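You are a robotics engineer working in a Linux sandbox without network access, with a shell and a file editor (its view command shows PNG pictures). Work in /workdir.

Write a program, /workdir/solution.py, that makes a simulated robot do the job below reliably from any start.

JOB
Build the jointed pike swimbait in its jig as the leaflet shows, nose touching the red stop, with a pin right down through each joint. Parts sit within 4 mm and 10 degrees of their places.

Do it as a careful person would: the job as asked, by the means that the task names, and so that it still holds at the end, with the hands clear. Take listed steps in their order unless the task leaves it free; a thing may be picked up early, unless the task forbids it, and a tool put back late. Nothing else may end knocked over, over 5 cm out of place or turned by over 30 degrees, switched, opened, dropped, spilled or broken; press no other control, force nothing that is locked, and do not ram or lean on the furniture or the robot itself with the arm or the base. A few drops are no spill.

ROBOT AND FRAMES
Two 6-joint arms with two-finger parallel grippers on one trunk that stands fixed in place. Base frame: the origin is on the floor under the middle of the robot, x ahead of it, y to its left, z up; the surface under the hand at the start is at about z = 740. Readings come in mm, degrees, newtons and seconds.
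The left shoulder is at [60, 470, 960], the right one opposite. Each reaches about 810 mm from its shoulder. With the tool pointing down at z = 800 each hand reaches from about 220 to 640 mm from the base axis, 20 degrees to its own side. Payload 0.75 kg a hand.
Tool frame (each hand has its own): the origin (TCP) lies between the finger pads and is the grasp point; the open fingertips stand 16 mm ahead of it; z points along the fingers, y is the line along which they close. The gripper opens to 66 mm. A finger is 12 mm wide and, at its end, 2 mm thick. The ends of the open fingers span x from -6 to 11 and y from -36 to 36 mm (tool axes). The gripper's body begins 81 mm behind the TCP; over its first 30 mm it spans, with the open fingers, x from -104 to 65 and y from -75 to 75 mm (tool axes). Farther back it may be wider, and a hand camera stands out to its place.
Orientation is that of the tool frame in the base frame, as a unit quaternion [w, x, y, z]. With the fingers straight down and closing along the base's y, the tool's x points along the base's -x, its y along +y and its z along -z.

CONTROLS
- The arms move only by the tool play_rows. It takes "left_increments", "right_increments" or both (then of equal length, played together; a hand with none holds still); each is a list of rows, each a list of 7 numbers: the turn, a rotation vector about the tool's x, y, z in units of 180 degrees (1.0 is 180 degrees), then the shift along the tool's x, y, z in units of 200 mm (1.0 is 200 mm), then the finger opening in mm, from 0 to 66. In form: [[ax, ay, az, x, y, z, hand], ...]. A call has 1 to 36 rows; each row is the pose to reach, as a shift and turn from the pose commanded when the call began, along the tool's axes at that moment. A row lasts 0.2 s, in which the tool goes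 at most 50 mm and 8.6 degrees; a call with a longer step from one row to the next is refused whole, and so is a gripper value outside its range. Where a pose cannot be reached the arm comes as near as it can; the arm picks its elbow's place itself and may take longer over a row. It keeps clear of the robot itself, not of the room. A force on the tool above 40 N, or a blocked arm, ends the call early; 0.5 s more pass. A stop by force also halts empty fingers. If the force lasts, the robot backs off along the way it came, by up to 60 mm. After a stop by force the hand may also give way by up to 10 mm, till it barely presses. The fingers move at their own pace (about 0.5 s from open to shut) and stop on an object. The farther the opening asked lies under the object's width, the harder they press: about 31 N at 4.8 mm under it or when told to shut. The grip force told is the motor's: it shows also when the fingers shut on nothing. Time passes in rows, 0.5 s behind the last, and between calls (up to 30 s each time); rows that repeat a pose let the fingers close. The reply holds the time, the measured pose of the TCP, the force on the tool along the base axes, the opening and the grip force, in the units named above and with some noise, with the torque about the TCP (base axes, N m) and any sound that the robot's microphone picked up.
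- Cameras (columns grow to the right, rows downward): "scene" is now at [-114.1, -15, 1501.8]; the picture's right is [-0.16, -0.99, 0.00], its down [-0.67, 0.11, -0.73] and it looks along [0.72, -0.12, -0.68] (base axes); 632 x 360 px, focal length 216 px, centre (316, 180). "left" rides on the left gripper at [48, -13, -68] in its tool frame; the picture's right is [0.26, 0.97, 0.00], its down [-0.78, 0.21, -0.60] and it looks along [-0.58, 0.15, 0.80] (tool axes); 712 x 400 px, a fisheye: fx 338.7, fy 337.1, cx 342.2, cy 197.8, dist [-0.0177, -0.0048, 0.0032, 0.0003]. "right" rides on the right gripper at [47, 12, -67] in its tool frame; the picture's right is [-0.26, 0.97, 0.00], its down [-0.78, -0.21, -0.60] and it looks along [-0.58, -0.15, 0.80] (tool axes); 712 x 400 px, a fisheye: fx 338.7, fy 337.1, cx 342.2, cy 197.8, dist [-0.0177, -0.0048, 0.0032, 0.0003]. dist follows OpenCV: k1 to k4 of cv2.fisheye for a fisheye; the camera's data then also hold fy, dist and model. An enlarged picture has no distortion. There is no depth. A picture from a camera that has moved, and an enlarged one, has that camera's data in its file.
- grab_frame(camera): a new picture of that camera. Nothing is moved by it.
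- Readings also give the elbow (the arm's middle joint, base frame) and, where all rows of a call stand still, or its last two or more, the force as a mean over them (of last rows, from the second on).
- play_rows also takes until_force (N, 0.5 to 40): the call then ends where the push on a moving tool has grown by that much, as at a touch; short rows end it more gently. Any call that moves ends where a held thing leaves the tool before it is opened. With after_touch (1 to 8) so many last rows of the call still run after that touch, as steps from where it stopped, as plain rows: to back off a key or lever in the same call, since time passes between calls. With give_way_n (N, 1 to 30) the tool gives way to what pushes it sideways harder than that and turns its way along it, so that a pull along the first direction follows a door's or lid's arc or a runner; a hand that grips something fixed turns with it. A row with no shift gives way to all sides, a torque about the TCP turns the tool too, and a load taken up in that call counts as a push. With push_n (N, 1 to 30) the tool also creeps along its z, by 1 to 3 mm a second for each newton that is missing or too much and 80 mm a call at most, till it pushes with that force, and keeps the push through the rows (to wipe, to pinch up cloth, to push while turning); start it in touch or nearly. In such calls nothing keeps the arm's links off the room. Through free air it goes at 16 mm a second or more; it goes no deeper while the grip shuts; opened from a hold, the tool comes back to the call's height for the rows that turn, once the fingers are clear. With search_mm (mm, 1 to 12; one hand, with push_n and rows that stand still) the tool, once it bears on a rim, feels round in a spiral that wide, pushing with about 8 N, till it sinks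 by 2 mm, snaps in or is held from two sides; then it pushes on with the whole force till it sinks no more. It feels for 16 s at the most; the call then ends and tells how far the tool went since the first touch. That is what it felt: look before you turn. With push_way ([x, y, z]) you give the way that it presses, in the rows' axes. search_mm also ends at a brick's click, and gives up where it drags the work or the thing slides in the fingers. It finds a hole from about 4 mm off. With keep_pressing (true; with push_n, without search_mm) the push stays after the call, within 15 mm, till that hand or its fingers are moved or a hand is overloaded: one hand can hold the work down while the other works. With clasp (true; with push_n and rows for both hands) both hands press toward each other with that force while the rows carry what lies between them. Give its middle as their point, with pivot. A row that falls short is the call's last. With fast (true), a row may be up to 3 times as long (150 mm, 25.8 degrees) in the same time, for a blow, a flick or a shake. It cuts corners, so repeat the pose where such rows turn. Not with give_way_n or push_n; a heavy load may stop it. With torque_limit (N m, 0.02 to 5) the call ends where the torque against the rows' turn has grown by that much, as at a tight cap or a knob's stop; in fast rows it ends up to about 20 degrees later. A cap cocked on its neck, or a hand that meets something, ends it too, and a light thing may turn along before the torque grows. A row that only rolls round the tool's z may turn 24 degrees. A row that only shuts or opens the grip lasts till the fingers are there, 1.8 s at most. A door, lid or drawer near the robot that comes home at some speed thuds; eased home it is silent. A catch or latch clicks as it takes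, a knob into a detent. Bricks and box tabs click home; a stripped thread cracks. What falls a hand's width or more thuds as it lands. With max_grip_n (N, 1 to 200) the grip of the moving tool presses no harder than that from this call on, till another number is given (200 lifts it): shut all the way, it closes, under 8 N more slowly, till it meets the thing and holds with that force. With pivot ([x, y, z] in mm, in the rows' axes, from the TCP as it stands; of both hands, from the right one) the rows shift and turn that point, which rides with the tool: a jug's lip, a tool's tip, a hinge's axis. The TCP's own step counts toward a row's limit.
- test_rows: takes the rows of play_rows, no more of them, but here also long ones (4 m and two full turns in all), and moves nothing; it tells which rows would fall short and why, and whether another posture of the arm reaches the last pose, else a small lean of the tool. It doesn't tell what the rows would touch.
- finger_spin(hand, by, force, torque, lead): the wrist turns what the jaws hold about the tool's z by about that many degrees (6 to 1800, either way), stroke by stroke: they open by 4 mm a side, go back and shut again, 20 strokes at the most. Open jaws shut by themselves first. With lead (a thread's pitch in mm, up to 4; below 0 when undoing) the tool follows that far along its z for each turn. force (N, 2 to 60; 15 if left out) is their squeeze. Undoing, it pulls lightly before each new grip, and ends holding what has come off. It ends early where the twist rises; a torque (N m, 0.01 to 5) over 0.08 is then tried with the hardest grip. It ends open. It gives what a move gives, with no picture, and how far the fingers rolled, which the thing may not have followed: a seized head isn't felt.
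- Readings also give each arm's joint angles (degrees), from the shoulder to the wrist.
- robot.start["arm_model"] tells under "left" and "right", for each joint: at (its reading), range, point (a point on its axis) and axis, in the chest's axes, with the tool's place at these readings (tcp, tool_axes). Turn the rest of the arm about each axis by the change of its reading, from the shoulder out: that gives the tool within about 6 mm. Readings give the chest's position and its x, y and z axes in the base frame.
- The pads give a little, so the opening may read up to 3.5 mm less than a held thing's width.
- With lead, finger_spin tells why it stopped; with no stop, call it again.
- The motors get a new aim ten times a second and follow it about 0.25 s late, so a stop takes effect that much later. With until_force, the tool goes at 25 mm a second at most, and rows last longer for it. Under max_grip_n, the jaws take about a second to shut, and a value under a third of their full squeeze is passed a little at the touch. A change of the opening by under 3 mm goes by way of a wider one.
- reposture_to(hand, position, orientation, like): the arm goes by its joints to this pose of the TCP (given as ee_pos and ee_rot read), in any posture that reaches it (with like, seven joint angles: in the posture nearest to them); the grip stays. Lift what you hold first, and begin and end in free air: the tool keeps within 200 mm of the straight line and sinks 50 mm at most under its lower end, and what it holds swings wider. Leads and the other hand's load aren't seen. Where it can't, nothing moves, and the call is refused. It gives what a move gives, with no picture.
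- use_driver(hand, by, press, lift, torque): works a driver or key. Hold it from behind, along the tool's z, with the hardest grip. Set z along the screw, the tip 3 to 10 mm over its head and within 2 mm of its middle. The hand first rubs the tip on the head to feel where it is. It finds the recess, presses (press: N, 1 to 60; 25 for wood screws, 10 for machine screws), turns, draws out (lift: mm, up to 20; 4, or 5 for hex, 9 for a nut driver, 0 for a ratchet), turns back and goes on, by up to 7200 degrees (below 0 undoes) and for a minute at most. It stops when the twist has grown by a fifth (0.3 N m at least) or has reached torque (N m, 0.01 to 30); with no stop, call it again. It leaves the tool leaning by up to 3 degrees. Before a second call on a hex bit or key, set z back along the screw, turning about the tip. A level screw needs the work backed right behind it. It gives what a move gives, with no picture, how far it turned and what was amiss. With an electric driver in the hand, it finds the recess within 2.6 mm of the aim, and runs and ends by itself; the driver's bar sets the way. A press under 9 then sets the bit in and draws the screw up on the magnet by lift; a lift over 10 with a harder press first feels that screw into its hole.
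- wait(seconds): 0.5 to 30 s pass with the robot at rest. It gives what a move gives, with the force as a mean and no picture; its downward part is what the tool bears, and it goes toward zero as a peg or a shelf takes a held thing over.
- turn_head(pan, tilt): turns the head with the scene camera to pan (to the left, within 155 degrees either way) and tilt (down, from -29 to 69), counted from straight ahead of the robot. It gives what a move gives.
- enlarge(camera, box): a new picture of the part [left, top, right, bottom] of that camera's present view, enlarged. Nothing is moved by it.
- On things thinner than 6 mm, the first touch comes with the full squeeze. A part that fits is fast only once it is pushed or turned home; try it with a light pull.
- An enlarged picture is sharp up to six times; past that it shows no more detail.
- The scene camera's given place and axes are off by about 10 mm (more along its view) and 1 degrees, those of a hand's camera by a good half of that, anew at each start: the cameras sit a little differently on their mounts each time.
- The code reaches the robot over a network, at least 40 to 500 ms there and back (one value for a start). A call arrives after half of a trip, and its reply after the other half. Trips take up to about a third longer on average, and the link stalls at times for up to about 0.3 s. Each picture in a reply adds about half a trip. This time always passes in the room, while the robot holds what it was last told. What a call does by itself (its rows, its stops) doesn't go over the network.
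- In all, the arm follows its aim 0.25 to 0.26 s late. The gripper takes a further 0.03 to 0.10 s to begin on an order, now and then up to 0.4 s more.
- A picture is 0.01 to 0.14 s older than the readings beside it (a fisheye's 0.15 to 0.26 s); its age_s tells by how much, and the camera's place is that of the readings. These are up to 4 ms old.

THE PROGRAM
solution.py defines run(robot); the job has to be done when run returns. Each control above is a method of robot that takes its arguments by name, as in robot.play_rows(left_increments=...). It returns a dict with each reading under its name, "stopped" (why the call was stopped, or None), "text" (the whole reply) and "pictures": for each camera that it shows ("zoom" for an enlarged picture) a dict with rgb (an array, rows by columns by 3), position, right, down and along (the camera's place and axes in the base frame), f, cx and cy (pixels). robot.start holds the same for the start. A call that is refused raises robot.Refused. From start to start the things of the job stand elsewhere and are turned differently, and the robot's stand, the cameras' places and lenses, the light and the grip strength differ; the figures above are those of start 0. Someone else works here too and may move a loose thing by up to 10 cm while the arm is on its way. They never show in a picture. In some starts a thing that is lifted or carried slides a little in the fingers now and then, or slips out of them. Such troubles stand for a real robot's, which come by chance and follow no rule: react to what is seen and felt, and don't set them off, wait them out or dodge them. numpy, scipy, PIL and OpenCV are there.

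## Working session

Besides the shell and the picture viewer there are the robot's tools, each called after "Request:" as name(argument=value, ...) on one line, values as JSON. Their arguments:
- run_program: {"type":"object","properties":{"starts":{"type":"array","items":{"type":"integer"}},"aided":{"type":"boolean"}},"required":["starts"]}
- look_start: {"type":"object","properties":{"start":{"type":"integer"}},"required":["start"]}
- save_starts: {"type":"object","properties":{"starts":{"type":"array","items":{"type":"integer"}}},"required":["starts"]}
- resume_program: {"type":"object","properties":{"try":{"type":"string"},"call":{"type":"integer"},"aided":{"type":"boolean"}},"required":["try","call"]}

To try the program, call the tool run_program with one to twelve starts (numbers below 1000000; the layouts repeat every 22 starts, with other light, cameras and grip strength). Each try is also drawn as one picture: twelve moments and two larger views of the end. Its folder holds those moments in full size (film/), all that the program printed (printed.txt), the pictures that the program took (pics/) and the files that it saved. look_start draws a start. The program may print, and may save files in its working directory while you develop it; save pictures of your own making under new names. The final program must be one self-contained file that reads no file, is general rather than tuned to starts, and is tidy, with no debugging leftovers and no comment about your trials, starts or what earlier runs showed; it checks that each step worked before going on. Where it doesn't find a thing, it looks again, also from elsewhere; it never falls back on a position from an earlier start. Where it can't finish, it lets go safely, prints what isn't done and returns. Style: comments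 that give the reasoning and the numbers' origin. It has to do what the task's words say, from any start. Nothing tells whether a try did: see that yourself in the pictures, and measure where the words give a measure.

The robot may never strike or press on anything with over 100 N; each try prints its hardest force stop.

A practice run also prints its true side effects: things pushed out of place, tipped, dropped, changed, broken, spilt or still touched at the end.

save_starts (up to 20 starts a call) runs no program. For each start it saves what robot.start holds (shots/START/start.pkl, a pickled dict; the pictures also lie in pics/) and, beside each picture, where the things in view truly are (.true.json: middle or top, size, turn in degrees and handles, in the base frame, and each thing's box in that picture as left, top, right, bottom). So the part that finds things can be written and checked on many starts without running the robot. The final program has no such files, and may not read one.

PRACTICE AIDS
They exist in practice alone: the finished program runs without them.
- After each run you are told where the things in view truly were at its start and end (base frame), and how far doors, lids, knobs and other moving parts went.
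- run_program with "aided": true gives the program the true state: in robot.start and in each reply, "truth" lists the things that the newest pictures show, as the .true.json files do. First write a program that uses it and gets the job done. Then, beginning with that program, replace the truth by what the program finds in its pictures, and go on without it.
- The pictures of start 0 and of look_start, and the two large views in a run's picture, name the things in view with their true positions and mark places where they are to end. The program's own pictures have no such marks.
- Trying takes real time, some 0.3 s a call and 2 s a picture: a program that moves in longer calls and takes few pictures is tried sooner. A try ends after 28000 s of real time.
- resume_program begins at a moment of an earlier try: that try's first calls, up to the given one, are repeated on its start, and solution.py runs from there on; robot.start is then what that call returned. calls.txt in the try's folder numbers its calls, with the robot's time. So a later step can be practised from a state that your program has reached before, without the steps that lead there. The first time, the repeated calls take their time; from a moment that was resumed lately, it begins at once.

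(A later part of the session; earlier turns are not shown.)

```bash
cd /workdir && cat src/d_vision.py src/f_find.py
```

```text
# ---------------------------------------------------------------------------------------------
# Vision: things and cameras are moved till the shapes' outlines lie on the pictures' edges.
# ---------------------------------------------------------------------------------------------


def slack(place, angle, axes=np.eye(3), lever=np.zeros(3)):
    """The covariance of a pose that may be off by so many mm and degrees (one number or three each).
    lever leads from the point about which it turns to its pivot."""
    both = block_diag(axes, axes)
    both[:3, 3:] = np.cross(axes.T, lever).T
    return both @ np.diag(np.r_[np.ones(3) * place, np.radians(np.ones(3) * angle)] ** 2) @ both.T


class Thing:
    def __init__(self, shape, frame, doubt=slack(0.1, 0.1)):
        self.shape, self.pose, self.doubt = shape, frame, doubt
        self.pivot = shape.centre

    @property
    def centre(self):
        return carry(self.pose, self.pivot)

    def hides(self, points, eye):
        back = inverse(self.pose)
        return self.shape.hides(carry(back, points), carry(back, eye))

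    def distance(self, points):
        return self.shape.distance(carry(inverse(self.pose), points))


class View:
    """A picture with its lens. The pose's axes are the picture's right, down and along."""

    def __init__(self, picture):
        self.rgb = np.asarray(picture['rgb'], np.uint8)
        self.size = np.array(self.rgb.shape[1::-1])
        self.focal = np.array([picture['f'], picture.get('fy') or picture['f']], float)
        self.middle = np.array([picture['cx'], picture['cy']], float) - 0.5
        self.bend = picture['dist'] if picture.get('model') == 'fisheye' else None
        axes = np.array([picture['right'], picture['down'], picture['along']], float).T
        self.pose = pose(picture['position'], Rotation.from_matrix(axes).as_matrix())
        self.pivot, self.doubt = np.zeros(3), slack(10, 1)
        self.riders = []  # (shape, pose in the camera's frame) of what is fixed to the camera
        # In logarithms a shadow changes the brightness alone, and a colour cast shifts all alike.
        red, green, blue = np.log(self.rgb.astype(np.float32) + 10).transpose(2, 0, 1)
        self.pyramid = [np.dstack([0.25 * (red + green + blue), green - red, (red + green) / 2 - blue])]
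        self.fields = {}

    @property
    def centre(self):
        return place_of(self.pose)

    def pixels(self, points):
        local = (points - self.centre) @ axes_of(self.pose)
        if self.bend is None:
            return self.focal * local[..., :2] / np.maximum(local[..., 2:], 1e-3) + self.middle
        off_axis = norm(local[..., :2])[..., None] + 1e-9
        angle = np.arctan2(off_axis, local[..., 2:])
        angle = angle * (1 + sum(k * angle ** (2 * i + 2) for i, k in enumerate(self.bend)))
        return self.focal * angle * local[..., :2] / off_axis + self.middle

    def rays(self, pixels):
        flat = (np.asarray(pixels, float) - self.middle) / self.focal
        if self.bend is None:
            local = unit(np.concatenate([flat, np.ones_like(flat[..., :1])], -1))
        else:
            angle = bent = norm(flat)[..., None]
            for _ in range(5):
                angle = bent / (1 + sum(k * angle ** (2 * i + 2) for i, k in enumerate(self.bend)))
            local = np.concatenate([unit(flat) * np.sin(angle), np.cos(angle)], -1)
        return local @ axes_of(self.pose).T

    def on_level(self, pixels, height):
        rays = self.rays(pixels)
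        return self.centre + rays * (height - self.centre[2]) / np.minimum(rays[..., 2:], -1e-3)

    def shows(self, points, border=3):
        pixels = self.pixels(points)
        return np.all((pixels > border) & (pixels < self.size - 1 - border), -1)

    def pixel_mm(self, point):
        return norm(point - self.centre) / self.focal[0]

    def box_round(self, point, width):
        """The part of this picture that shows a field so many mm wide round a point."""
        half = min(width / 2 / self.pixel_mm(point), self.size[1] / 2 - 1)
        middle = np.clip(self.pixels(point), half, self.size - half)
        return [int(n) for n in (*(middle - half), *(middle + half))]

    def level(self, index):
        while len(self.pyramid) <= index:
            self.pyramid.append(cv2.pyrDown(self.pyramid[-1]))
        return self.pyramid[index]

    def field(self, index):
        """The edges as two channels, cos and sin of twice their angle, so that either sign counts."""
        if index not in self.fields:
            dx, dy = (cv2.Sobel(self.level(index), cv2.CV_32F, *order, scale=0.25) for order in ((1, 0), (0, 1)))
            xx, yy, xy = (dx * dx).sum(2), (dy * dy).sum(2), (dx * dy).sum(2)
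            sharp = np.dstack([xx - yy, 2 * xy]) / (xx + yy + 0.15 ** 2)[..., None]
            self.fields[index] = cv2.GaussianBlur(sharp, (0, 0), 0.8)
        return self.fields[index]

    def unhidden(self, points, others):
        seen = self.shows(points)
        for other in [*others, *(Thing(shape, self.pose @ at) for shape, at in self.riders)]:
            if seen.any():
                seen[seen] = ~other.hides(points[seen], self.centre)
        return seen

    def outline(self, thing, others=()):
        """The thing's outline as far as this picture shows it: points and the ways across them."""
        points, across = thing.shape.outline(carry(inverse(thing.pose), self.centre))
        points, across = carry(thing.pose, points), across @ axes_of(thing.pose).T
        seen = self.unhidden(points, [other for other in dict.fromkeys(others) if other is not thing])
        return points[seen], across[seen]

    def cover(self, thing):
        """The pixels that the thing's solids cover."""
        mask = np.zeros(self.size[::-1], np.uint8)
        pixels = np.clip(self.pixels(carry(thing.pose, thing.shape.corners)), -1e4, 1e4)
        return cv2.fillConvexPoly(mask, cv2.convexHull(np.int32(pixels.round())), 1) > 0

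    def edges_near(self, points, across, index, count=8):
        """Looks across an outline in a picture halved index times. Gives the mm in a pixel at each
        point, and for each pixel up to count away where an edge peaks and how sure it is (0 to 1)."""
        middle = self.pixels(points)
        way = self.pixels(points + 0.1 * across) - middle
        pixel_mm = 0.1 * 2 ** index / norm(way)
        steps = np.arange(-count - 2, count + 3)
        line = middle[:, None] / 2 ** index + steps[:, None] * unit(way)[:, None]
        beside = unit(way)[:, None, ::-1] * [1, -1]
        colours = sum(cv2.remap(self.level(index), np.float32(line + k * beside), None, cv2.INTER_LINEAR,
                                borderMode=cv2.BORDER_REPLICATE) for k in (-1, 0, 1)) / 3
        change = norm(colours[:, 2:] - colours[:, :-2])
        before, here, after = change[:, :-2], change[:, 1:-1], change[:, 2:]
        peak = (here >= before) & (here > after)
        offsets = steps[2:-2] + peak * 0.5 * (after - before) / (2 * here - before - after + 1e-9)
        # A step of 0.1 in the logarithm is a faint edge; grain stays well below that.
        return pixel_mm, offsets, peak * here ** 2 / (here ** 2 + 0.1 ** 2)

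    def match(self, thing, others=(), within=0.35):
        """The share of the thing's visible outline that has an edge within so many mm, and its length."""
        points, across = self.outline(thing, others)
        if len(points) < 5:
            return 0.0, 0.0
        index = max(0, int(np.log2(within / self.pixel_mm(points.mean(0)) / 1.5)))
        pixel_mm, offsets, sure = self.edges_near(points, across, index, 5)
        width = np.maximum(within / pixel_mm, 0.8)[:, None]
        return (sure * np.exp(-0.5 * (offsets / width) ** 2)).max(1).mean(), len(points) * thing.shape.spacing


def match(views, thing, others=()):
    """The share of the thing's outline that lies on edges, over all views."""
    shares, lengths = np.transpose([view.match(thing, others) for view in views])
    return shares @ lengths / (lengths.sum() + 5)


def beliefs(*items):
    return {item: (item.pose, item.doubt) for item in items}


def fit(views, things, free, reach, obstacles=()):
    """Moves some things and views so that the things' outlines lie on the edges of all views. free
    holds for each of them the pose and covariance believed so far; reach is the first error in mm."""
    slots = {item: slice(6 * i, 6 * i + 6) for i, item in enumerate(free)}
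    stiffness = block_diag(*(np.linalg.inv(doubt) for _, doubt in free.values()))
    finest = min(view.pixel_mm(things[0].centre) for view in views)
    rounds = max(0, int(np.ceil(np.log2(reach / 4 / finest))))
    for halvings in [rounds, *range(rounds, -1, -1), 0]:
        parts = []
        for view, thing in itertools.product(views, things):
            points, across = view.outline(thing, [*things, *obstacles])
            if len(points) < 5:
                continue
            index = max(0, int(round(np.log2(finest * 2 ** halvings / view.pixel_mm(points.mean(0))))))
            pixel_mm, offsets, sure = view.edges_near(points, across, index)
            rows = np.zeros((len(points), len(stiffness)))
            for item, sign in ((thing, 1), (view, -1)):
                if item in slots:
                    rows[:, slots[item]] = sign * np.c_[across, np.cross(points - item.centre, across)]
            # An edge is good to about a pixel and the shapes to 0.2 mm, and such errors run alike
            # along some 6 mm of outline.
            weights = min(1, thing.shape.spacing / 6) / (1 + (0.2 / pixel_mm) ** 2)
            parts.append((rows / pixel_mm[:, None], offsets, sure, weights))
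        if not parts:
            return
        rows, offsets, sure, weights = map(np.concatenate, zip(*parts))
        moved = np.concatenate([twist_between(guess, item.pose, item.pivot) for item, (guess, _) in free.items()])
        step = np.zeros(len(moved))
        # Each point is drawn to the edges near it; the range narrows as the outline settles.
        for width in np.geomspace(3.5, 1.2, 10):
            pull = sure * np.exp(-0.5 * ((offsets - (rows @ step)[:, None]) / width) ** 2)
            total = pull.sum(1)
            aim = (pull * offsets).sum(1) / (total + 1e-9)
            weighted = rows.T * (weights * total / (total + 0.3))
            doubt = np.linalg.inv(weighted @ rows + stiffness)
            step = doubt @ (weighted @ aim - stiffness @ moved)
        for item, slot in slots.items():
            item.pose, item.doubt = twisted(item.pose, step[slot], item.centre), doubt[slot, slot]


def slide(view, things, reach, obstacles=(), rolls=(0,), scales=(1,)):
    """Slides, rolls and scales the things' outline over the picture, up to reach mm. Gives the
    motion in the room, as a pose, that takes them to the best place, and its score."""
    points, across = map(np.vstack, zip(*(view.outline(t, [*things, *obstacles]) for t in things)))
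    if len(points) < 5:
        return np.eye(4), 0.0
    centre = points.mean(0)
    grain = max(0.4, min(norm(points - centre).mean() / 30, reach / 8))
    index = max(0, int(round(np.log2(grain / view.pixel_mm(centre)))))
    margin = int(reach / view.pixel_mm(centre) / 2 ** index) + 1
    field, sight = view.field(index), unit(centre - view.centre)
    # Of two places that match alike, as along a rail, the nearer one wins.
    favour = 1 - 0.15 * np.add.outer(*[np.linspace(-1, 1, 2 * margin + 1) ** 2] * 2)
    best = (-np.inf, None, None)
    for roll, scale in itertools.product(rolls, scales):
        motion = shifted(turned_about(np.eye(4), turn(sight, roll), centre), (centre - view.centre) * (1 / scale - 1))
        pixels = view.pixels(carry(motion, points))
        u, v = unit(view.pixels(carry(motion, points + 0.1 * across)) - pixels).T
        cells = np.round(pixels / 2 ** index).astype(int)
        low, high = cells.min(0), cells.max(0) + 1
        stamp = np.zeros((*(high - low)[::-1], 2), np.float32)
        np.add.at(stamp, tuple((cells - low).T[::-1]), np.c_[u * u - v * v, 2 * u * v])
        window = cv2.warpAffine(field, np.c_[np.eye(2), margin - low], tuple(int(n) for n in high - low + 2 * margin))
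        _, score, _, at = cv2.minMaxLoc(cv2.matchTemplate(window, stamp, cv2.TM_CCORR) * favour)
        if score > best[0]:
            best = (score, motion, (np.array(at) - margin) * 2 ** index)
    score, motion, offset = best
    swing = spin(np.cross(sight, view.rays(view.pixels(centre) + offset)))
    return turned_about(motion, swing, view.centre), score / len(points)


# ---------------------------------------------------------------------------------------------
# Finding the bench and the loose parts.
# ---------------------------------------------------------------------------------------------

# How a segment can lie: upright, on either flank, or standing on its rear end.
RESTS = {'upright': np.eye(3), 'left flank': turn(X, -90), 'right flank': turn(X, 90), 'end': turn(Y, 90)}


def colour_masks(view):
    """The blue of the mat and the green of the segments. In the view's two colour channels the mat
    reads about (0.15, -0.33), the table (-0.26, 0.44) and a segment (0.24, 0.5)."""
    _, greenness, yellowness = cv2.GaussianBlur(view.level(0), (0, 0), 1.0).transpose(2, 0, 1)
    return (yellowness < -0.15) & (greenness > -0.05), (greenness > 0.03) & (yellowness > 0.18)


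def patches(mask, least):
    """The pixels of each connected patch that has at least so many, the largest first."""
    count, labels, stats, _ = cv2.connectedComponentsWithStats(np.uint8(mask))
    order = sorted(range(1, count), key=lambda label: -stats[label, cv2.CC_STAT_AREA])
    return [np.argwhere(labels == label)[:, ::-1] for label in order if stats[label, cv2.CC_STAT_AREA] >= least]


def find_bench(view):
    """The bench in a scene picture, or None. The view is moved a little to stand right against it."""
    mats = patches(colour_masks(view)[0], 0.01 * view.size.prod())
    if not mats:
        return None
    flat = view.on_level(cv2.convexHull(np.int32(mats[0]))[:, 0], BOARD_Z)
    corners = cv2.boxPoints(cv2.minAreaRect(np.float32(flat[:, :2])))
    side = max(corners[1] - corners[0], corners[2] - corners[1], key=norm)
    given, tries = view.pose, []
    for way in (side, -side):
        axes = turn(Z, np.degrees(np.arctan2(way[1], way[0])))
        middle = axes @ [(BOARD[0] + BOARD[1]) / 2, (BOARD[2] + BOARD[3]) / 2, 0]
        bench = Thing(BENCH, pose(np.r_[corners.mean(0), CHANNEL_Z] - middle, axes), slack([30, 30, 0.1], [0.01, 0.01, 3]))
        view.pose = given
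        fit([view], [bench], {**beliefs(bench), view: (given, slack(15, 1.2))}, 20)
        tries.append((view.match(bench, within=1.2)[0], bench, view.pose))
    score, bench, view.pose = max(tries, key=lambda found: found[0])
    return bench if score > 0.55 else None


def inside_board(bench, points):
    """How many mm inside the board's edge a point lies, as seen from above."""
    x, y, _ = np.moveaxis(carry(inverse(bench.pose), points), -1, 0)
    return np.min([x - BOARD[0], BOARD[1] - x, y - BOARD[2], BOARD[3] - y], 0)


def resting(bench, shape, axes, spot):
    """The pose of a shape with its middle over a spot, let down on the board or the table."""
    points = (shape.surface - shape.centre) @ np.swapaxes(axes, -1, -2)
    ground = np.where(inside_board(bench, points + spot) > 0, BOARD_Z, TABLE_Z)
    height = (ground - points[..., 2]).max(-1)
    return pose(spot * [1, 1, 0] + height[..., None] * Z - axes @ shape.centre, axes)


def laid(view, bench, shape, axes, pixel):
    """A thing that shows at a pixel. Across the board's edge it tips outward as long as it sinks."""
    spot = view.on_level(pixel, BOARD_Z + 15)
    for _ in range(2):
        inward = unit(inside_board(bench, spot + np.eye(3)) - inside_board(bench, spot))
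        on_edge = abs(inside_board(bench, spot)) < shape.radius
        poses = resting(bench, shape, turn(np.cross(inward, Z), np.arange(0, 24 if on_edge else 1, 3)) @ axes, spot)
        heights = carry(poses, shape.centre)[:, 2]
        lowest = np.argmax(np.diff(heights, append=np.inf) > 0)
        spot = view.on_level(pixel, heights[lowest])
    doubt = slack([10, 10, 2], [8, 8, 15]) if on_edge else slack([10, 10, 0.7], [4, 4, 15])
    return Thing(shape, pose(spot - axes_of(poses[lowest]) @ shape.centre, axes_of(poses[lowest])), doubt)


def recognise(view, bench, pixel, colour, shape, obstacles):
    """Tries a shape in every way that it can lie at a pixel. Gives the best score and its thing.
    colour marks the pixels that have the shape's colour."""
    around = np.zeros(colour.shape, np.uint8)
    cv2.circle(around, np.int32(pixel), int(36 / view.pixel_mm(view.on_level(pixel, BOARD_Z + 15))), 1, -1)
    wanted = colour & (around > 0)

    def filling(thing):
        """The share of the colour near by that the thing covers; less if little of it is coloured."""
        cover = view.cover(thing)
        return (cover & wanted).sum() / (wanted.sum() + 1) * min(1, 0.4 + (cover & colour).sum() / (cover.sum() + 1))

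    tries, fits = [], []
    for rest, yaw in itertools.product(RESTS.values(), range(0, 360, 15)):
        thing = laid(view, bench, shape, turn(Z, yaw) @ rest, pixel)
        motion, score = slide(view, [thing], 16)
        thing.pose = motion @ thing.pose
        tries.append((score * filling(thing), turn(Z, yaw) @ rest, view.pixels(thing.centre)))
    for _, axes, at in sorted(tries, key=lambda found: -found[0])[:8]:
        thing = laid(view, bench, shape, axes, at)
        fit([view], [thing], beliefs(thing), 5, obstacles)
        fits.append((view.match(thing, obstacles)[0] * np.sqrt(filling(thing)), thing))
    return max(fits, key=lambda found: found[0])
```

```bash
cd /workdir && cat src/e_arm.py
```

```text
# ---------------------------------------------------------------------------------------------
# The arms: their geometry, where they truly are, and how to bring soft joints to a pose.
# ---------------------------------------------------------------------------------------------

DOWN = np.diag([-1.0, 1.0, -1.0])
OPEN = 66.0
PADS = np.array([2.5, 0, 11])  # where the fingers hold small things, in the tool's frame

# The hand as balls [x, y, z, radius] in the tool's frame; a finger's y counts from its inner face.
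FINGER_BALLS = np.array(
    [[x, y, z, radius] for z, xs, y, radius in (
        (15, (-1.7, 2.6, 7), 0.6, 1), (10, (-2.7, 2.6, 7), 2.2, 2), (4, (-4, 1.5, 7), 4, 3.2), (-4, (-5, 7), 6.4, 4.6),
        (-14, (-7, 7), 9.3, 6.5), (-26, (-9, 9), 13, 9), (-42, (-11, 15), 16, 12), (-62, (-10, 10), 16, 13))
     for x in xs])
BODY_BALLS = np.array(
    [[x, y, -91, 16] for x in (-7, 7) for y in (-60, -36, -12, 12, 36, 60)]  # the fingers' rail
    + [[50, y, -76, 17] for y in (-12, 12)]  # the camera
    + [[-78, y, -120, 27] for y in (-10, 10)] + [[-42, 0, -120, 20]]  # the mount on the other side
    + [[0, 0, -125, 33], [0, 0, -165, 40], [0, 0, -200, 45]], float)  # motor and wrist


class Trouble(Exception):
    """A step has not worked out; the message says what was seen."""


class Link:
    """Calls the robot and keeps its newest readings."""

    def __init__(self, robot):
        self.robot, self.readings = robot, dict(robot.start)

    def call(self, control, **arguments):
        reply = getattr(self.robot, control)(**arguments)
        self.readings.update(reply)
        return reply

    def picture(self, camera, box=None):
        reply = self.call('enlarge', camera=camera, box=box) if box else self.call('grab_frame', camera=camera)
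        return next(iter(reply['pictures'].values()))


class Arm:
    # Link lengths and joint ranges from robot.start['arm_model']; the upper arm has a kink at its end.
    UPPER, FORE, HAND, KINK = 305.9, 299.6, 199.7, 11.31
    FLANGE = turn(Y, -90) @ DOWN
    # The elbow is kept from straightening and the wrist from passing through its straight posture.
    LOWEST = np.array([-175, -104, 24, -150, 8, -175])
    HIGHEST = np.array([175, 70, 178, 150, 126, 175])
    # Friction, measured by turning each joint to and fro: a joint stops PLAY degrees short of its
    # command. The arm's weight adds SAG degrees for each degree that the shoulder leans forward.
    PLAY, SAG = np.array([0.28, 0.79, 0.45, 0.17, 0.12, 0.26]), np.array([0, -0.015, 0.005, 0, -0.007, 0])
    # What makes the hand lie off its reading: offsets of the six joints, a shift of the shoulder
    # against the frame that the scene camera set up, a turn of the hand, and a rest that holds nearby.
    NEARBY = slack(1.5, 0.35)
    FIRST_DOUBT = block_diag(np.diag(np.radians([1.5, 1, 1, 2.5, 2.5, 2.5]) ** 2), slack([20, 20, 6], 0.7), NEARBY)

    def __init__(self, link, side):
        self.link, self.side = link, side
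        self.outward = 1 if side == 'left' else -1
        self.shoulder = np.array([60, 470 * self.outward, 960.0])
        self.command, self.opening = self.reading, OPEN
        self.errors, self.doubt = np.zeros(18), self.FIRST_DOUBT
        self.last_fix = self.joints(self.reading)
        # In free air a joint's command leads it by bias + taken, where taken lies within the play.
        self.bias, self.taken, self.landings = np.zeros(6), np.zeros(6), 0
        self.lens = View(link.robot.start['pictures'][side])
        self.mount = inverse(self.reading) @ self.lens.pose
        self.held, self.grasp = None, None  # the thing in the fingers, and how it is held

    # ----- geometry

    def chain(self, angles):
        """For joint angles: a point on each joint's axis, the axes, and the tool's pose."""
        base = turn(Z, angles[..., 0])
        upper = base @ turn(Y, angles[..., 1] + self.KINK - 90)
        fore = base @ turn(Y, angles[..., 1] + angles[..., 2] - 90)
        rolled = fore @ turn(X, angles[..., 3])
        bent = rolled @ turn(Y, angles[..., 4])
        tool = bent @ turn(X, angles[..., 5]) @ self.FLANGE
        elbow = self.shoulder + self.UPPER * upper[..., 0]
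        wrist = elbow + self.FORE * fore[..., 0]
        points = np.stack(np.broadcast_arrays(self.shoulder, self.shoulder, elbow, wrist, wrist, wrist), -2)
        axes = np.stack([base[..., 2], base[..., 1], base[..., 1], fore[..., 0], rolled[..., 1], bent[..., 0]], -2)
        return points, axes, pose(wrist + self.HAND * tool[..., 2], tool)

    def joints(self, tool):
        """The joint angles for a pose; if it is too far, the elbow comes out straight."""
        wrist = place_of(tool) - self.HAND * tool[..., :3, 2] - self.shoulder
        reach = np.clip(norm(wrist), 60, self.UPPER + self.FORE - 0.01)
        heading = np.degrees(np.arctan2(wrist[..., 1], wrist[..., 0]))
        rise = np.degrees(np.arcsin(unit(wrist)[..., 2])
                          + np.arccos((self.UPPER ** 2 + reach ** 2 - self.FORE ** 2) / (2 * self.UPPER * reach)))
        bend = np.degrees(np.arccos((reach ** 2 - self.UPPER ** 2 - self.FORE ** 2) / (2 * self.UPPER * self.FORE)))
        rest = turn(Y, rise - bend) @ turn(Z, -heading) @ axes_of(tool) @ self.FLANGE.T
        hand = np.degrees([np.arctan2(rest[..., 1, 0], -rest[..., 2, 0]), np.arccos(np.clip(rest[..., 0, 0], -1, 1)),
                           np.arctan2(rest[..., 0, 1], rest[..., 0, 2])])
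        return np.stack([heading, 90 - self.KINK - rise, bend + self.KINK, *hand], -1)

    def freedom(self, angles):
        """The degrees that are left to the nearest end of a joint's range."""
        return np.minimum(angles - self.LOWEST, self.HIGHEST - angles).min(-1)

    def balls(self, tool, opening, forearm=False):
        """The centres and radii of balls that fill the hand at a pose or at a stack of poses."""
        fingers = [(FINGER_BALLS + [0, opening / 2, 0, 0]) * [1, side, 1, 1] for side in (-1, 1)]
        hand = np.vstack([*fingers, BODY_BALLS])
        centres, radii = carry(tool, hand[:, :3]), hand[:, 3]
        if forearm:
            elbow, wrist = np.split(self.chain(self.joints(tool))[0][..., 2:4, :], 2, -2)
            centres = np.concatenate([centres, wrist + np.linspace(0.15, 1, 6)[:, None] * (elbow - wrist)], -2)
            radii = np.r_[radii, np.full(6, 45)]
        return centres, radii

    # ----- where the hand truly is

    @property
    def reading(self):
        w, x, y, z = self.link.readings[self.side + '_ee_rot']
        return pose(self.link.readings[self.side + '_ee_pos'], Rotation.from_quat([x, y, z, w]).as_matrix())

    @property
    def width(self):
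        return self.link.readings[self.side + '_width']

    @property
    def tool(self):
        return self.truth_of(self.reading)

    def effect(self, angles):
        """The tool's twist for each of the 18 errors, and the share of the nearby one that holds here."""
        points, axes, tool = self.chain(angles)
        effect = np.zeros(angles.shape[:-1] + (6, 18))
        effect[..., :6] = np.swapaxes(np.concatenate([np.cross(axes, place_of(tool)[..., None, :] - points), axes], -1), -1, -2)
        effect[..., :3, 6:9], effect[..., 3:, 9:12], effect[..., 12:] = np.eye(3), axes_of(tool), np.eye(6)
        share = np.exp(-norm((angles - self.last_fix) / [30, 40, 60, 60, 60, 120]))
        return effect, np.where(np.arange(18) < 12, 1, share[..., None])

    def offset(self, reading):
        effect, kept = self.effect(self.joints(reading))
        return (effect @ (kept * self.errors)[..., None])[..., 0]

    def truth_of(self, reading):
        return twisted(reading, self.offset(reading), place_of(reading))

    def reading_for(self, tool, rounds=4):
        reading = tool
        for _ in range(rounds):
            reading = twisted(tool, -self.offset(reading), place_of(tool))
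        return reading

    def expected(self):
        """The errors and their covariance as they hold here, and how they move the camera."""
        effect, kept = self.effect(self.joints(self.reading))
        doubt = self.doubt * np.outer(kept, kept)
        doubt[12:, 12:] += (1 - kept[-1] ** 2) * self.NEARBY + slack(0.3, 0.1)
        doubt[6:8, 6:8] += 0.3 ** 2 * np.eye(2)  # the board is loose and may creep
        lever = axes_of(self.tool) @ place_of(self.mount)
        effect[:3] += np.cross(effect[3:].T, lever).T
        return kept * self.errors, doubt, effect

    def learn(self, view):
        """Kalman step: takes over where a fit has found the camera, for a view just taken."""
        errors, doubt, effect = self.expected()
        before = effect @ doubt @ effect.T
        gain = doubt @ effect.T @ np.linalg.inv(before)
        self.errors = errors + gain @ twist_between(self.tool @ self.mount, view.pose)
        self.doubt = doubt - gain @ (before - view.doubt) @ gain.T
        self.last_fix = self.joints(self.reading)
        self.follow()

    def is_placed(self):
        """Whether the camera's place is known to a few mm here."""
        _, doubt, effect = self.expected()
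        return np.trace((effect @ doubt @ effect.T)[:3, :3]) < 4 ** 2

    @property
    def grip(self):
        """The held thing's pose in the tool's frame."""
        return inverse(self.grasp.pose)

    def regard(self, tool):
        """Notes that the held thing was seen where it is, while the tool was at a pose."""
        self.grasp = self.grasp._replace(pose=inverse(self.held.pose) @ tool)

    def follow(self):
        if self.held:
            self.held.pose = self.tool @ self.grip

    # ----- the camera

    def fingers(self, tool, width=None):
        return [Thing(shape, tool @ pose([0, side * (width or self.width) / 2, 0])) for side, shape in FINGERS.items()]

    def look(self, point=None, width=None):
        """A new picture, if a point is given of a field so many mm wide round it."""
        self.lens.pose = self.tool @ self.mount
        view = View(self.link.picture(self.side, None if point is None else self.lens.box_round(point, width)))
        _, doubt, effect = self.expected()
        view.pose, view.doubt = self.tool @ self.mount, effect @ doubt @ effect.T
        view.riders = [(finger.shape, finger.pose) for finger in self.fingers(inverse(self.mount))]
        self.follow()
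        return view

    def find_mount(self, view):
        """The camera sits some mm off its given place. The open fingers in its picture tell where."""
        given, fingers, tips = self.mount, self.fingers(np.eye(4)), np.array([2.5, 0, 8])
        view.riders, tries = [], []
        for back in (-12, -6, 0, 6, 12):
            view.pose = shifted(given, back * unit(place_of(given)))
            for _ in range(2):
                view.pose = shifted(view.pose, tips - carry(slide(view, fingers, 15)[0], tips))
            fit([view], fingers, {view: (given, slack(6, 0.4))}, 4)
            tries.append((min(view.match(finger)[0] for finger in fingers), view.pose))
        score, mount = max(tries, key=lambda found: found[0])
        if score > 0.5:
            self.mount = mount
        return score > 0.5

    # ----- moving

    def play(self, commands, hold=0, **options):
        """Plays commanded poses, with steps put in where a row would be too long."""
        steps = []
        for goal in commands:
            last = steps[-1] if steps else self.command
            count = int(max(norm(place_of(goal) - place_of(last)) / 48, angle_between(goal, last) / 8.4)) + 1
            steps.extend(between(last, goal, np.arange(1, count + 1) / count))
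        steps += steps[-1:] * hold
        for change in np.diff(self.joints(np.array([self.command, *steps])), axis=0):
            self.taken = np.clip(self.taken + change, -self.PLAY, self.PLAY)
        while steps:
            # A row's turn is counted from the call's start and must stay under half a turn.
            batch = list(itertools.takewhile(lambda step: angle_between(step, self.command) < 160, steps[:36]))
            relative = inverse(self.command) @ np.array(batch)
            rows = np.c_[rotation_vector(relative) / np.pi, place_of(relative) / 200, np.full(len(batch), self.opening)]
            reply = self.link.call('play_rows', **{self.side + '_increments': rows.tolist()}, **options)
            self.command, steps = batch[-1], steps[len(batch):]
            self.follow()
            if reply['stopped'] or 'out of reach' in reply['text']:
                self.command = self.reading
                raise Trouble(f"the {self.side} arm was stopped ({reply['stopped'] or 'out of reach'})")

    def play_joints(self, angles, **options):
        self.play(self.chain(np.clip(angles, self.LOWEST - 6, self.HIGHEST - 0.3))[2], **options)

    def sweep(self, angles):
        """Moves through rows of joint angles in free air, each command ahead by the sag and the play."""
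        change = np.diff(angles, axis=0, prepend=[self.joints(self.reading)])
        self.play_joints(angles + self.SAG * angles[:, 1:2] + self.PLAY * np.clip(change / 0.1, -1, 1), hold=1)
        self.bias, self.landings = self.joints(self.command) - self.joints(self.reading) - self.taken, 0

    def turn_joints(self, changes, **options):
        """Turns the joints on from where they are. One that has to turn back first crosses its play."""
        angles = self.joints(self.reading)
        # A command that is farther ahead than friction explains is pressing on something: ease that off.
        free = self.bias + self.taken
        ahead = np.clip(self.joints(self.command) - angles, free - 1, free + 1)
        crossing = np.where(abs(changes[-1]) > self.PLAY / 6, np.sign(changes[-1]) * self.PLAY - self.taken, 0)
        self.play_joints(angles + ahead + crossing + changes, **options)

    def glide(self, goal, step=8.0, **options):
        """Moves the tool straight to a true pose near by."""
        start, goal = self.reading, self.reading_for(goal)
        count = int(max(norm(place_of(goal) - place_of(start)) / step, angle_between(start, goal) / 4)) + 1
        angles = self.joints(between(start, goal, np.arange(1, count + 1) / count))
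        self.turn_joints(angles - self.joints(start), **options)

    def nudge(self, shift, point):
        """Shifts a point of the tool by a few mm, with the least turning of the joints that stick most."""
        points, axes, tool = self.chain(self.joints(self.reading))
        levers = np.radians(np.cross(axes, carry(tool, point) - points))
        ease = levers * np.array([1, 0.4, 1, 0.5, 1, 0.1])[:, None]
        self.turn_joints((ease @ np.linalg.solve(levers.T @ ease, shift))[None])

    def miss(self, goal, point):
        return carry(goal, point) - carry(self.tool, point)

    def settle(self, goal, point=PADS, within=1.0, height=1.5, tries=8):
        """Brings a point of the tool to its place. Each move ends some tenths of a mm off by chance,
        but a joint at rest stays put: so it corrects by a part of the miss till one try is good."""
        for _ in range(tries):
            miss = self.miss(goal, point)
            if norm(miss) > 6 or angle_between(goal, self.tool) > 2:
                self.glide(goal)
            elif norm(miss[:2]) > within or abs(miss[2]) > height:
                self.nudge(miss * np.where(abs(miss) > 1.5, 0.8, 0.5), point)
            else:
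                return True
        return False

    def outward_at(self, tool):
        return unit((place_of(tool) - self.shoulder) * [1, 1, 0])

    def land(self, goal, point, within, tries=8):
        """Comes down on a pose, ready to go on downward, and goes round again till a point of the tool
        is near enough. The slant takes every joint across its play; it lies where nothing can be touched."""
        slant = 12 * np.cross(Z, self.outward_at(goal)) - 5 * self.outward_at(goal)
        path = np.outer([0, 1, 1, 0.5, 0, 0, 0], slant) + np.outer([28, 40, 40, 28, 16, 6, 0], Z)
        # The waist has no part in going down: backed into the middle of its play, it can't creep on.
        back = np.radians(0.8 * self.PLAY[0]) * np.cross(Z, place_of(goal) - self.shoulder)
        for _ in range(tries):
            # The height scatters most, so it stops short and sinks the rest of the way by the readings.
            reading = self.reading_for(shifted(goal, (4 if self.landings else 8) * Z))
            angles = self.joints(reading)
            if self.freedom(angles) < -3:
                raise Trouble(f'the {self.side} arm does not reach')
            taken = np.clip(angles - self.joints(shifted(reading, path[1])), -self.PLAY, self.PLAY)
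            command = self.chain(angles + self.bias + taken)[2]
            self.play([shifted(self.command, 22 * Z), *shifted(command, path), shifted(command, back)])
            self.landings += 1
            self.bias = self.bias + (angles - self.joints(self.reading)) / min(self.landings, 3)
            if norm(self.miss(goal, point)[:2]) < within + 0.5:
                self.sink(goal, point, step=5)
                if norm(self.miss(goal, point)[:2]) < within:
                    return True
        return False

    def sink(self, goal, point=PADS, force=4.5, step=3.0):
        """Goes on straight down till a point of the tool is at its goal's height; True if it got there.
        It gives up at a touch. Friction alone reads up to 3 N, and each mm of lag adds about 1 N.
        A hand that presses also drifts outward, and 8 mm of that would roll the fish over."""
        lead, start = (place_of(self.reading) - place_of(self.command))[2], self.miss(goal, point)
        for _ in range(20):
            miss = self.miss(goal, point)
            lag = (place_of(self.reading) - place_of(self.command))[2] - lead
            if self.link.readings[self.side + '_wrist_force'][2] > force or lag > force + 3 or norm(miss[:2]) > norm(start[:2]) + 2.5:
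                return False
            if miss[2] > -1.2:
                return True
            # In free air too it drifts outward, by 0.08 mm for each mm that it sinks.
            way = 0.5 * miss * [1, 1, 0] - min(-miss[2], step) * (Z + 0.08 * self.outward_at(goal))
            self.play(shifted(self.command, np.outer([0.5, 1], way)))
        return False

    def relax(self):
        """Stops pressing, so that the hand doesn't jump when it lets go."""
        self.play_joints((self.joints(self.reading) + self.bias)[None])
        self.taken = np.zeros(6)

    def set_fingers(self, opening, force=200):
        self.opening = float(np.clip(opening, 0, OPEN))
        self.play([self.command], hold=1, max_grip_n=force)
```

```bash
cd /workdir && cat src/g_plan.py
```

```text
# ---------------------------------------------------------------------------------------------
# Planning: what is in the way, which grasps serve, and where a camera gets a clear view.
# ---------------------------------------------------------------------------------------------


class Room:
    """What is believed to be where."""

    def __init__(self, bench, arms):
        self.bench, self.arms, self.parts = bench, arms, {}
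        # The leaflet stands at least 25 mm behind the board and leans back; the robot has a base plate.
        self.scenery = [Thing(plain_box(-200, 450, 0, 60, 0, 300), bench.pose @ pose([0, 186, -28], turn(X, -18))),
                        Thing(plain_box(-300, 185, -650, 650, 700, 840), np.eye(4))]

    @property
    def things(self):
        return [self.bench, *self.parts.values()]

    def gaps(self, centres, radii, ignore=()):
        """The least gap between some balls and the room, counted up to 30 mm, for stacks of balls."""
        radii = np.broadcast_to(radii, centres.shape[:-1])
        gaps = np.minimum(centres[..., 2] - TABLE_Z - radii, 30)
        for thing in self.things + self.scenery:
            if thing not in ignore:
                local = carry(inverse(thing.pose), centres)
                near = np.maximum(thing.shape.low - local, local - thing.shape.high).max(-1) - radii < gaps
                gaps[near] = np.minimum(gaps[near], thing.shape.distance(local[near]) - radii[near])
        return gaps.min(-1)

    def other_than(self, arm):
        return next(other for other in self.arms if other is not arm)

    def gaps_to_other(self, arm, tools):
        """The least gap between the arm, at each of some poses, and the other arm where it is."""
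        other = self.other_than(arm)
        (mine, my_radii), (its, its_radii) = arm.balls(tools, OPEN, True), other.balls(other.tool, other.width, True)
        gaps = cdist(mine.reshape(-1, 3), its) - its_radii
        return (gaps.min(1).reshape(mine.shape[:-1]) - my_radii).min(-1)

    def route(self, arm, goal):
        """Rows of joint angles to a pose: straight in the joints, lifted over what is in the way."""
        start, end = arm.joints(arm.reading), arm.joints(arm.reading_for(goal))
        drawn_in = [0, -25, 25, 0, 0, 0]  # the shoulder back and the elbow bent
        shares = np.linspace(0, 1, 61)
        hump = np.minimum(1, 1.5 * np.sin(np.pi * shares))
        for lift, draw in sorted(itertools.product((0, 25, 50, 80, 120), (0, 0.3, 0.6, 1)), key=lambda way: way[0] + 90 * way[1]):
            readings = shifted(arm.chain(start + np.outer(shares, end - start) + draw * np.outer(hump, drawn_in))[2],
                               lift * np.outer(hump, Z))
            angles, tools = arm.joints(readings), arm.truth_of(readings)
            gaps = self.gaps(*arm.balls(tools, arm.width, True), [arm.held])
            gaps = np.minimum(gaps, self.gaps_to_other(arm, tools) - 10)
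            if arm.held:
                gaps = np.minimum(gaps, self.gaps(carry(tools @ arm.grip, arm.held.shape.surface[::6]), 1, [arm.held]))
            # Under way the arm trails its command, so it needs more room than at either end.
            needed = np.minimum(22, np.minimum(gaps[0] + 60 * shares, gaps[-1] + 60 * shares[::-1]) - 2)
            limit = min(0, *arm.freedom(angles[[0, -1]])) - 0.1
            if np.all(gaps > needed) and arm.freedom(angles).min() > limit and abs(np.diff(angles, axis=0)).max() < 15:
                rows = np.maximum(norm(np.diff(place_of(tools), axis=0)) / 44, angle_between(tools[1:], tools[:-1]) / 7.6)
                rows = np.r_[0, np.cumsum(rows + 1e-6)]
                # Half a row at the start, and a half and a quarter at the end, ease the arm in and out.
                steps = np.r_[0.5, np.ones(int(rows[-1])), 0.5, 0.25]
                at = np.cumsum(steps) * rows[-1] / steps.sum()
                return np.transpose([np.interp(at, rows, column) for column in angles.T])
        return None

    def strain(self, arm, tools):
        """A cost for being near the ends of the joints' ranges; infinite out of reach."""
        angles = arm.joints(arm.reading_for(tools, 2))
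        freedom = arm.freedom(angles)
        stretch = (55 / np.maximum(angles[..., 2], 20)) ** 3  # a stretched arm lands less exactly
        return np.where(freedom > 1.5, 20 / np.maximum(freedom, 1.5) + stretch, np.inf)

    def viewpoints(self, arm, points, across=None):
        """Poses from which the hand's camera sees some points, best first; across another view, if given."""
        heading, tilt, roll, upward, distance = grid(range(0, 360, 15), (0, 20, 40, 55), (0, 60, -60, 120, -120, 180),
                                                     (0, 18, 32), (150, 190, 240))
        axes = turn(Z, heading) @ turn(Y, -tilt) @ DOWN @ turn(Z, roll)
        sights = (axes @ axes_of(arm.mount) @ turn(X, upward))[..., 2]
        eyes = points.mean(0) - sights * distance[:, None]
        tools = pose(eyes - axes @ place_of(arm.mount), axes)
        travel = abs(arm.joints(tools) - arm.joints(arm.reading)).max(-1)
        cost = self.strain(arm, tools) + distance / 40 + travel / 60 + ((angle_of(sights, -Z) - 55) / 20) ** 2
        if across is not None:
            cost += 10 * (unit(sights * [1, 1, 0]) @ unit(across * [1, 1, 0])) ** 2
        other = self.other_than(arm)
        blockers, radii = other.balls(other.tool, other.width, True)
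        for index in np.argsort(cost)[:min(400, np.isfinite(cost).sum())]:
            tool, eye = tools[index], eyes[index]
            if self.gaps(*arm.balls(tool, OPEN, True)) < 15 or self.gaps_to_other(arm, tool) < 35:
                continue
            lines = points[:, None] + np.linspace(0.05, 1, 40)[:, None] * (eye - points[:, None])
            covers = [*arm.fingers(tool), *(thing for thing in self.things if thing.distance(points).min() > 6)]
            if (cdist(lines.reshape(-1, 3), blockers) > radii).all() and not any(c.hides(points, eye).any() for c in covers):
                yield tool


# A way to hold a part: the tool's pose in the part's frame, the width held and the point held.
Grasp = collections.namedtuple('Grasp', 'pose width point')


def grasps_at(point, depth, closing, width, pitches):
    """Grasps of a point at a depth along the fingers, pitched about the closing axis, either way round."""
    upright = np.array([-X, closing, np.cross(-X, closing)]).T
    axes = [turn(closing, pitch) @ upright * [side, side, 1] for side in (1, -1) for pitch in pitches]
    return [Grasp(pose(point - tool @ [PADS[0], 0, depth], tool), width, np.array(point, float)) for tool in axes]


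def segment_grasps(flank_x, flank_width, back_x, back_height):
    """Across the flanks where they are widest, or across back and underside, near the centre of mass."""
    return (grasps_at([flank_x, 0, 22], 11, Y, flank_width, range(0, 360, 10))
            + grasps_at([back_x, 0, back_height / 2], 12, Z, back_height, range(0, 360, 10)))


GRASPS = {
    'head': segment_grasps(47, 26.3, 55, 40.3),
    'chest': segment_grasps(33, 27.8, 33, 44.4),
    'belly': segment_grasps(30, 27.2, 30, 44.4),
    'tail': segment_grasps(27, 23.0, 24, 40.5),
    'pin': grasps_at([0, 0, -PIN_HEAD / 2], 12.5, Y, 7.2, range(-60, -20, 5)),
    'tail fin': [grasp for point in ([16, 0, 2], [24, 0, 2], [34, 0, 3], [45, 0, 13])
                 for grasp in grasps_at(point, 11, Y, 3.7, range(-65, 70, 5))],
    'dorsal fin': grasps_at([4, 0, 10], 12, Y, 3.5, range(-65, 70, 5)),
}


def wide_enough(width):
    return min(OPEN, width + 16)


class Station:
    """A place at which a part is taken or left: the part's poses there, any of which will do. The
    hand comes from rise mm above. At a pick-up the fingers may also come askew, since the part turns
    as they close. sights are points of the part that have to be steered there by eye."""

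    def __init__(self, poses, askew=((0, 0),), rise=52.0, sights=None):
        self.poses, self.askew = np.reshape(poses, (-1, 4, 4)), np.array(askew, float)
        self.rise, self.sights = rise, sights

    def rate(self, room, arm, part, grasps):
        """For each grasp the cost of its best tool pose here, and that pose."""
        holds, widths = np.array([grasp.pose for grasp in grasps]), np.array([grasp.width for grasp in grasps])
        lean, twist = self.askew.T
        skew = pose(PADS) @ pose(axes=turn(X, lean) @ turn(Z, twist)) @ pose(-PADS)
        tools = (self.poses[None, :, None] @ holds[:, None, None] @ skew).reshape(len(grasps), -1, 4, 4)
        tilt = angle_of(tools[..., :3, 2], -Z)
        cost = (tilt / 35) ** 2 + np.tile(norm(self.askew) / 4 + (norm(self.askew) / 8) ** 2, len(self.poses))
        cost[(tilt > 66) | (abs(tools[..., 2, 1]) > 0.45)] = np.inf
        for height in (0, self.rise):
            usable = np.isfinite(cost)
            cost[usable] += room.strain(arm, shifted(tools[usable], height * Z)) * (0.5 if self.sights is None else 1.5)
        # Only each grasp's best few poses are worth the test for room.
        cost[cost > np.sort(cost, 1)[:, :12][:, -1:]] = np.inf
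        for width in np.unique(widths):
            usable = np.isfinite(cost) & (widths == width)[:, None]
            if usable.any():
                way_in = shifted(tools[usable][:, None], np.outer([0, 0.25, 0.5, 1], self.rise * Z))
                centres, radii = arm.balls(way_in, wide_enough(width))
                # The fingers come down beside the part, but the hand's body has to clear the part too.
                body = carry(inverse(self.poses[0]), centres[..., -len(BODY_BALLS):, :])
                gap = np.minimum(room.gaps(centres, radii, [part]), (part.shape.distance(body) - BODY_BALLS[:, 3]).min(-1)).min(-1)
                cost[usable] += np.where(gap > 0, 8 / (1 + np.maximum(gap, 0)), np.inf)
        if self.sights is not None:
            for index, grasp in enumerate(grasps):
                arm.lens.pose = grasp.pose @ arm.mount
                cost[index] += 12 * (1 - arm.lens.unhidden(self.sights, arm.fingers(grasp.pose, grasp.width)).mean())
        best = cost.argmin(1)
        return cost[np.arange(len(cost)), best], tools[np.arange(len(cost)), best]


def relays(room, part):
    """Free spots at which a segment can be put down to be taken anew, by the other hand or another way."""
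    spots = [[352, y, 0] for y in range(-180, 360, 60)]
    spots += [carry(room.bench.pose, [x, y, 0]) for x in (-160, -90, 400) for y in (-20, 50)]
    spots = np.array(spots, float)
    spots = spots[abs(inside_board(room.bench, spots)) > 45]
    tops = spots * [1, 1, 0] + (BOARD_Z + 45) * Z
    spots = spots[room.gaps(tops[:, None] + 45 * np.c_[circle(0, 0, 1, 8), np.zeros(8)], 15, [part]) > 8]
    return [Station(resting(room.bench, part.shape, turn(Z, yaw) @ RESTS[rest], spot))
            for spot in spots for rest in ('upright', 'end') for yaw in range(0, 360, 30)]


def meetings(room):
    """Poses in the air at which a part can go from hand to hand; near the jig, so that both hands see it."""
    return [Station(pose([room.bench.centre[0] - 70, y, CHANNEL_Z + 110], turn(Z, yaw)), rise=0.0)
            for y in (-40, 20, 80) for yaw in (-105, -90, -75, 75, 90, 105)]


def clashes(arm, grasps):
    """A cost for each pair of grasps that two hands hold at once; infinite where they would touch."""
    centres, radii = map(np.array, zip(*(arm.balls(grasp.pose, grasp.width + 8) for grasp in grasps)))
    gaps = np.array([((cdist(centres.reshape(-1, 3), mine) - radii[0]).min(1).reshape(radii.shape) - radii).min(1)
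                     for mine in centres])
    return np.where(gaps > 5, 30 / np.maximum(gaps, 5), np.inf)


class Ways:
    """The cheapest ways of a part to its goal, over up to three of some other stations: those on the
    ground, where any hand may take it anew, and those in the air, where the other hand takes it."""

    def __init__(self, room, part, grasps, goal, others):
        self.room, self.part, self.grasps, self.stations = room, part, grasps, [goal, *others]
        rated = [[station.rate(room, arm, part, grasps) for station in self.stations] for arm in room.arms]
        # All of these go by arm, station and grasp.
        costs, self.tools = (np.array([[pair[k] for pair in row] for row in rated]) for k in (0, 1))
        in_air = np.array([station.rise == 0 for station in self.stations])
        self.clashes = clashes(room.arms[0], grasps) if in_air.any() else np.zeros((len(grasps),) * 2)
        self.leaving = np.where(np.arange(len(self.stations))[:, None] == 0, costs, np.inf)
        for _ in range(3):
            self.taking = costs + self.leaving.min(1)[:, None]
            after = np.broadcast_to(20 + self.taking.min((0, 2))[:, None], costs.shape).copy()
            after[:, in_air] = (self.taking[::-1, in_air, None] + self.clashes).min(-1)
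            after[:, 0] = 0
            self.leaving = costs + after

    def pick_up(self, start):
        """From a station: the cost, the hand that takes the part, its grasp and its tool's pose."""
        costs, tools = zip(*(start.rate(self.room, arm, self.part, self.grasps) for arm in self.room.arms))
        costs = costs + self.leaving.min(1)
        hand, grasp = np.unravel_index(costs.argmin(), costs.shape)
        return costs.min(), self.room.arms[hand], self.grasps[grasp], tools[hand][grasp]

    def next_stop(self, arm):
        """For a hand that has the last grasp: the cost, the next station, the tool's pose there, and
        the other hand's grasp in case it takes the part there."""
        hand = self.room.arms.index(arm)
        stop = self.leaving[hand, :, -1].argmin()
        grasp = self.grasps[(self.taking[1 - hand, stop] + self.clashes[-1]).argmin()]
        return self.leaving[hand, stop, -1], self.stations[stop], self.tools[hand, stop, -1], grasp
```

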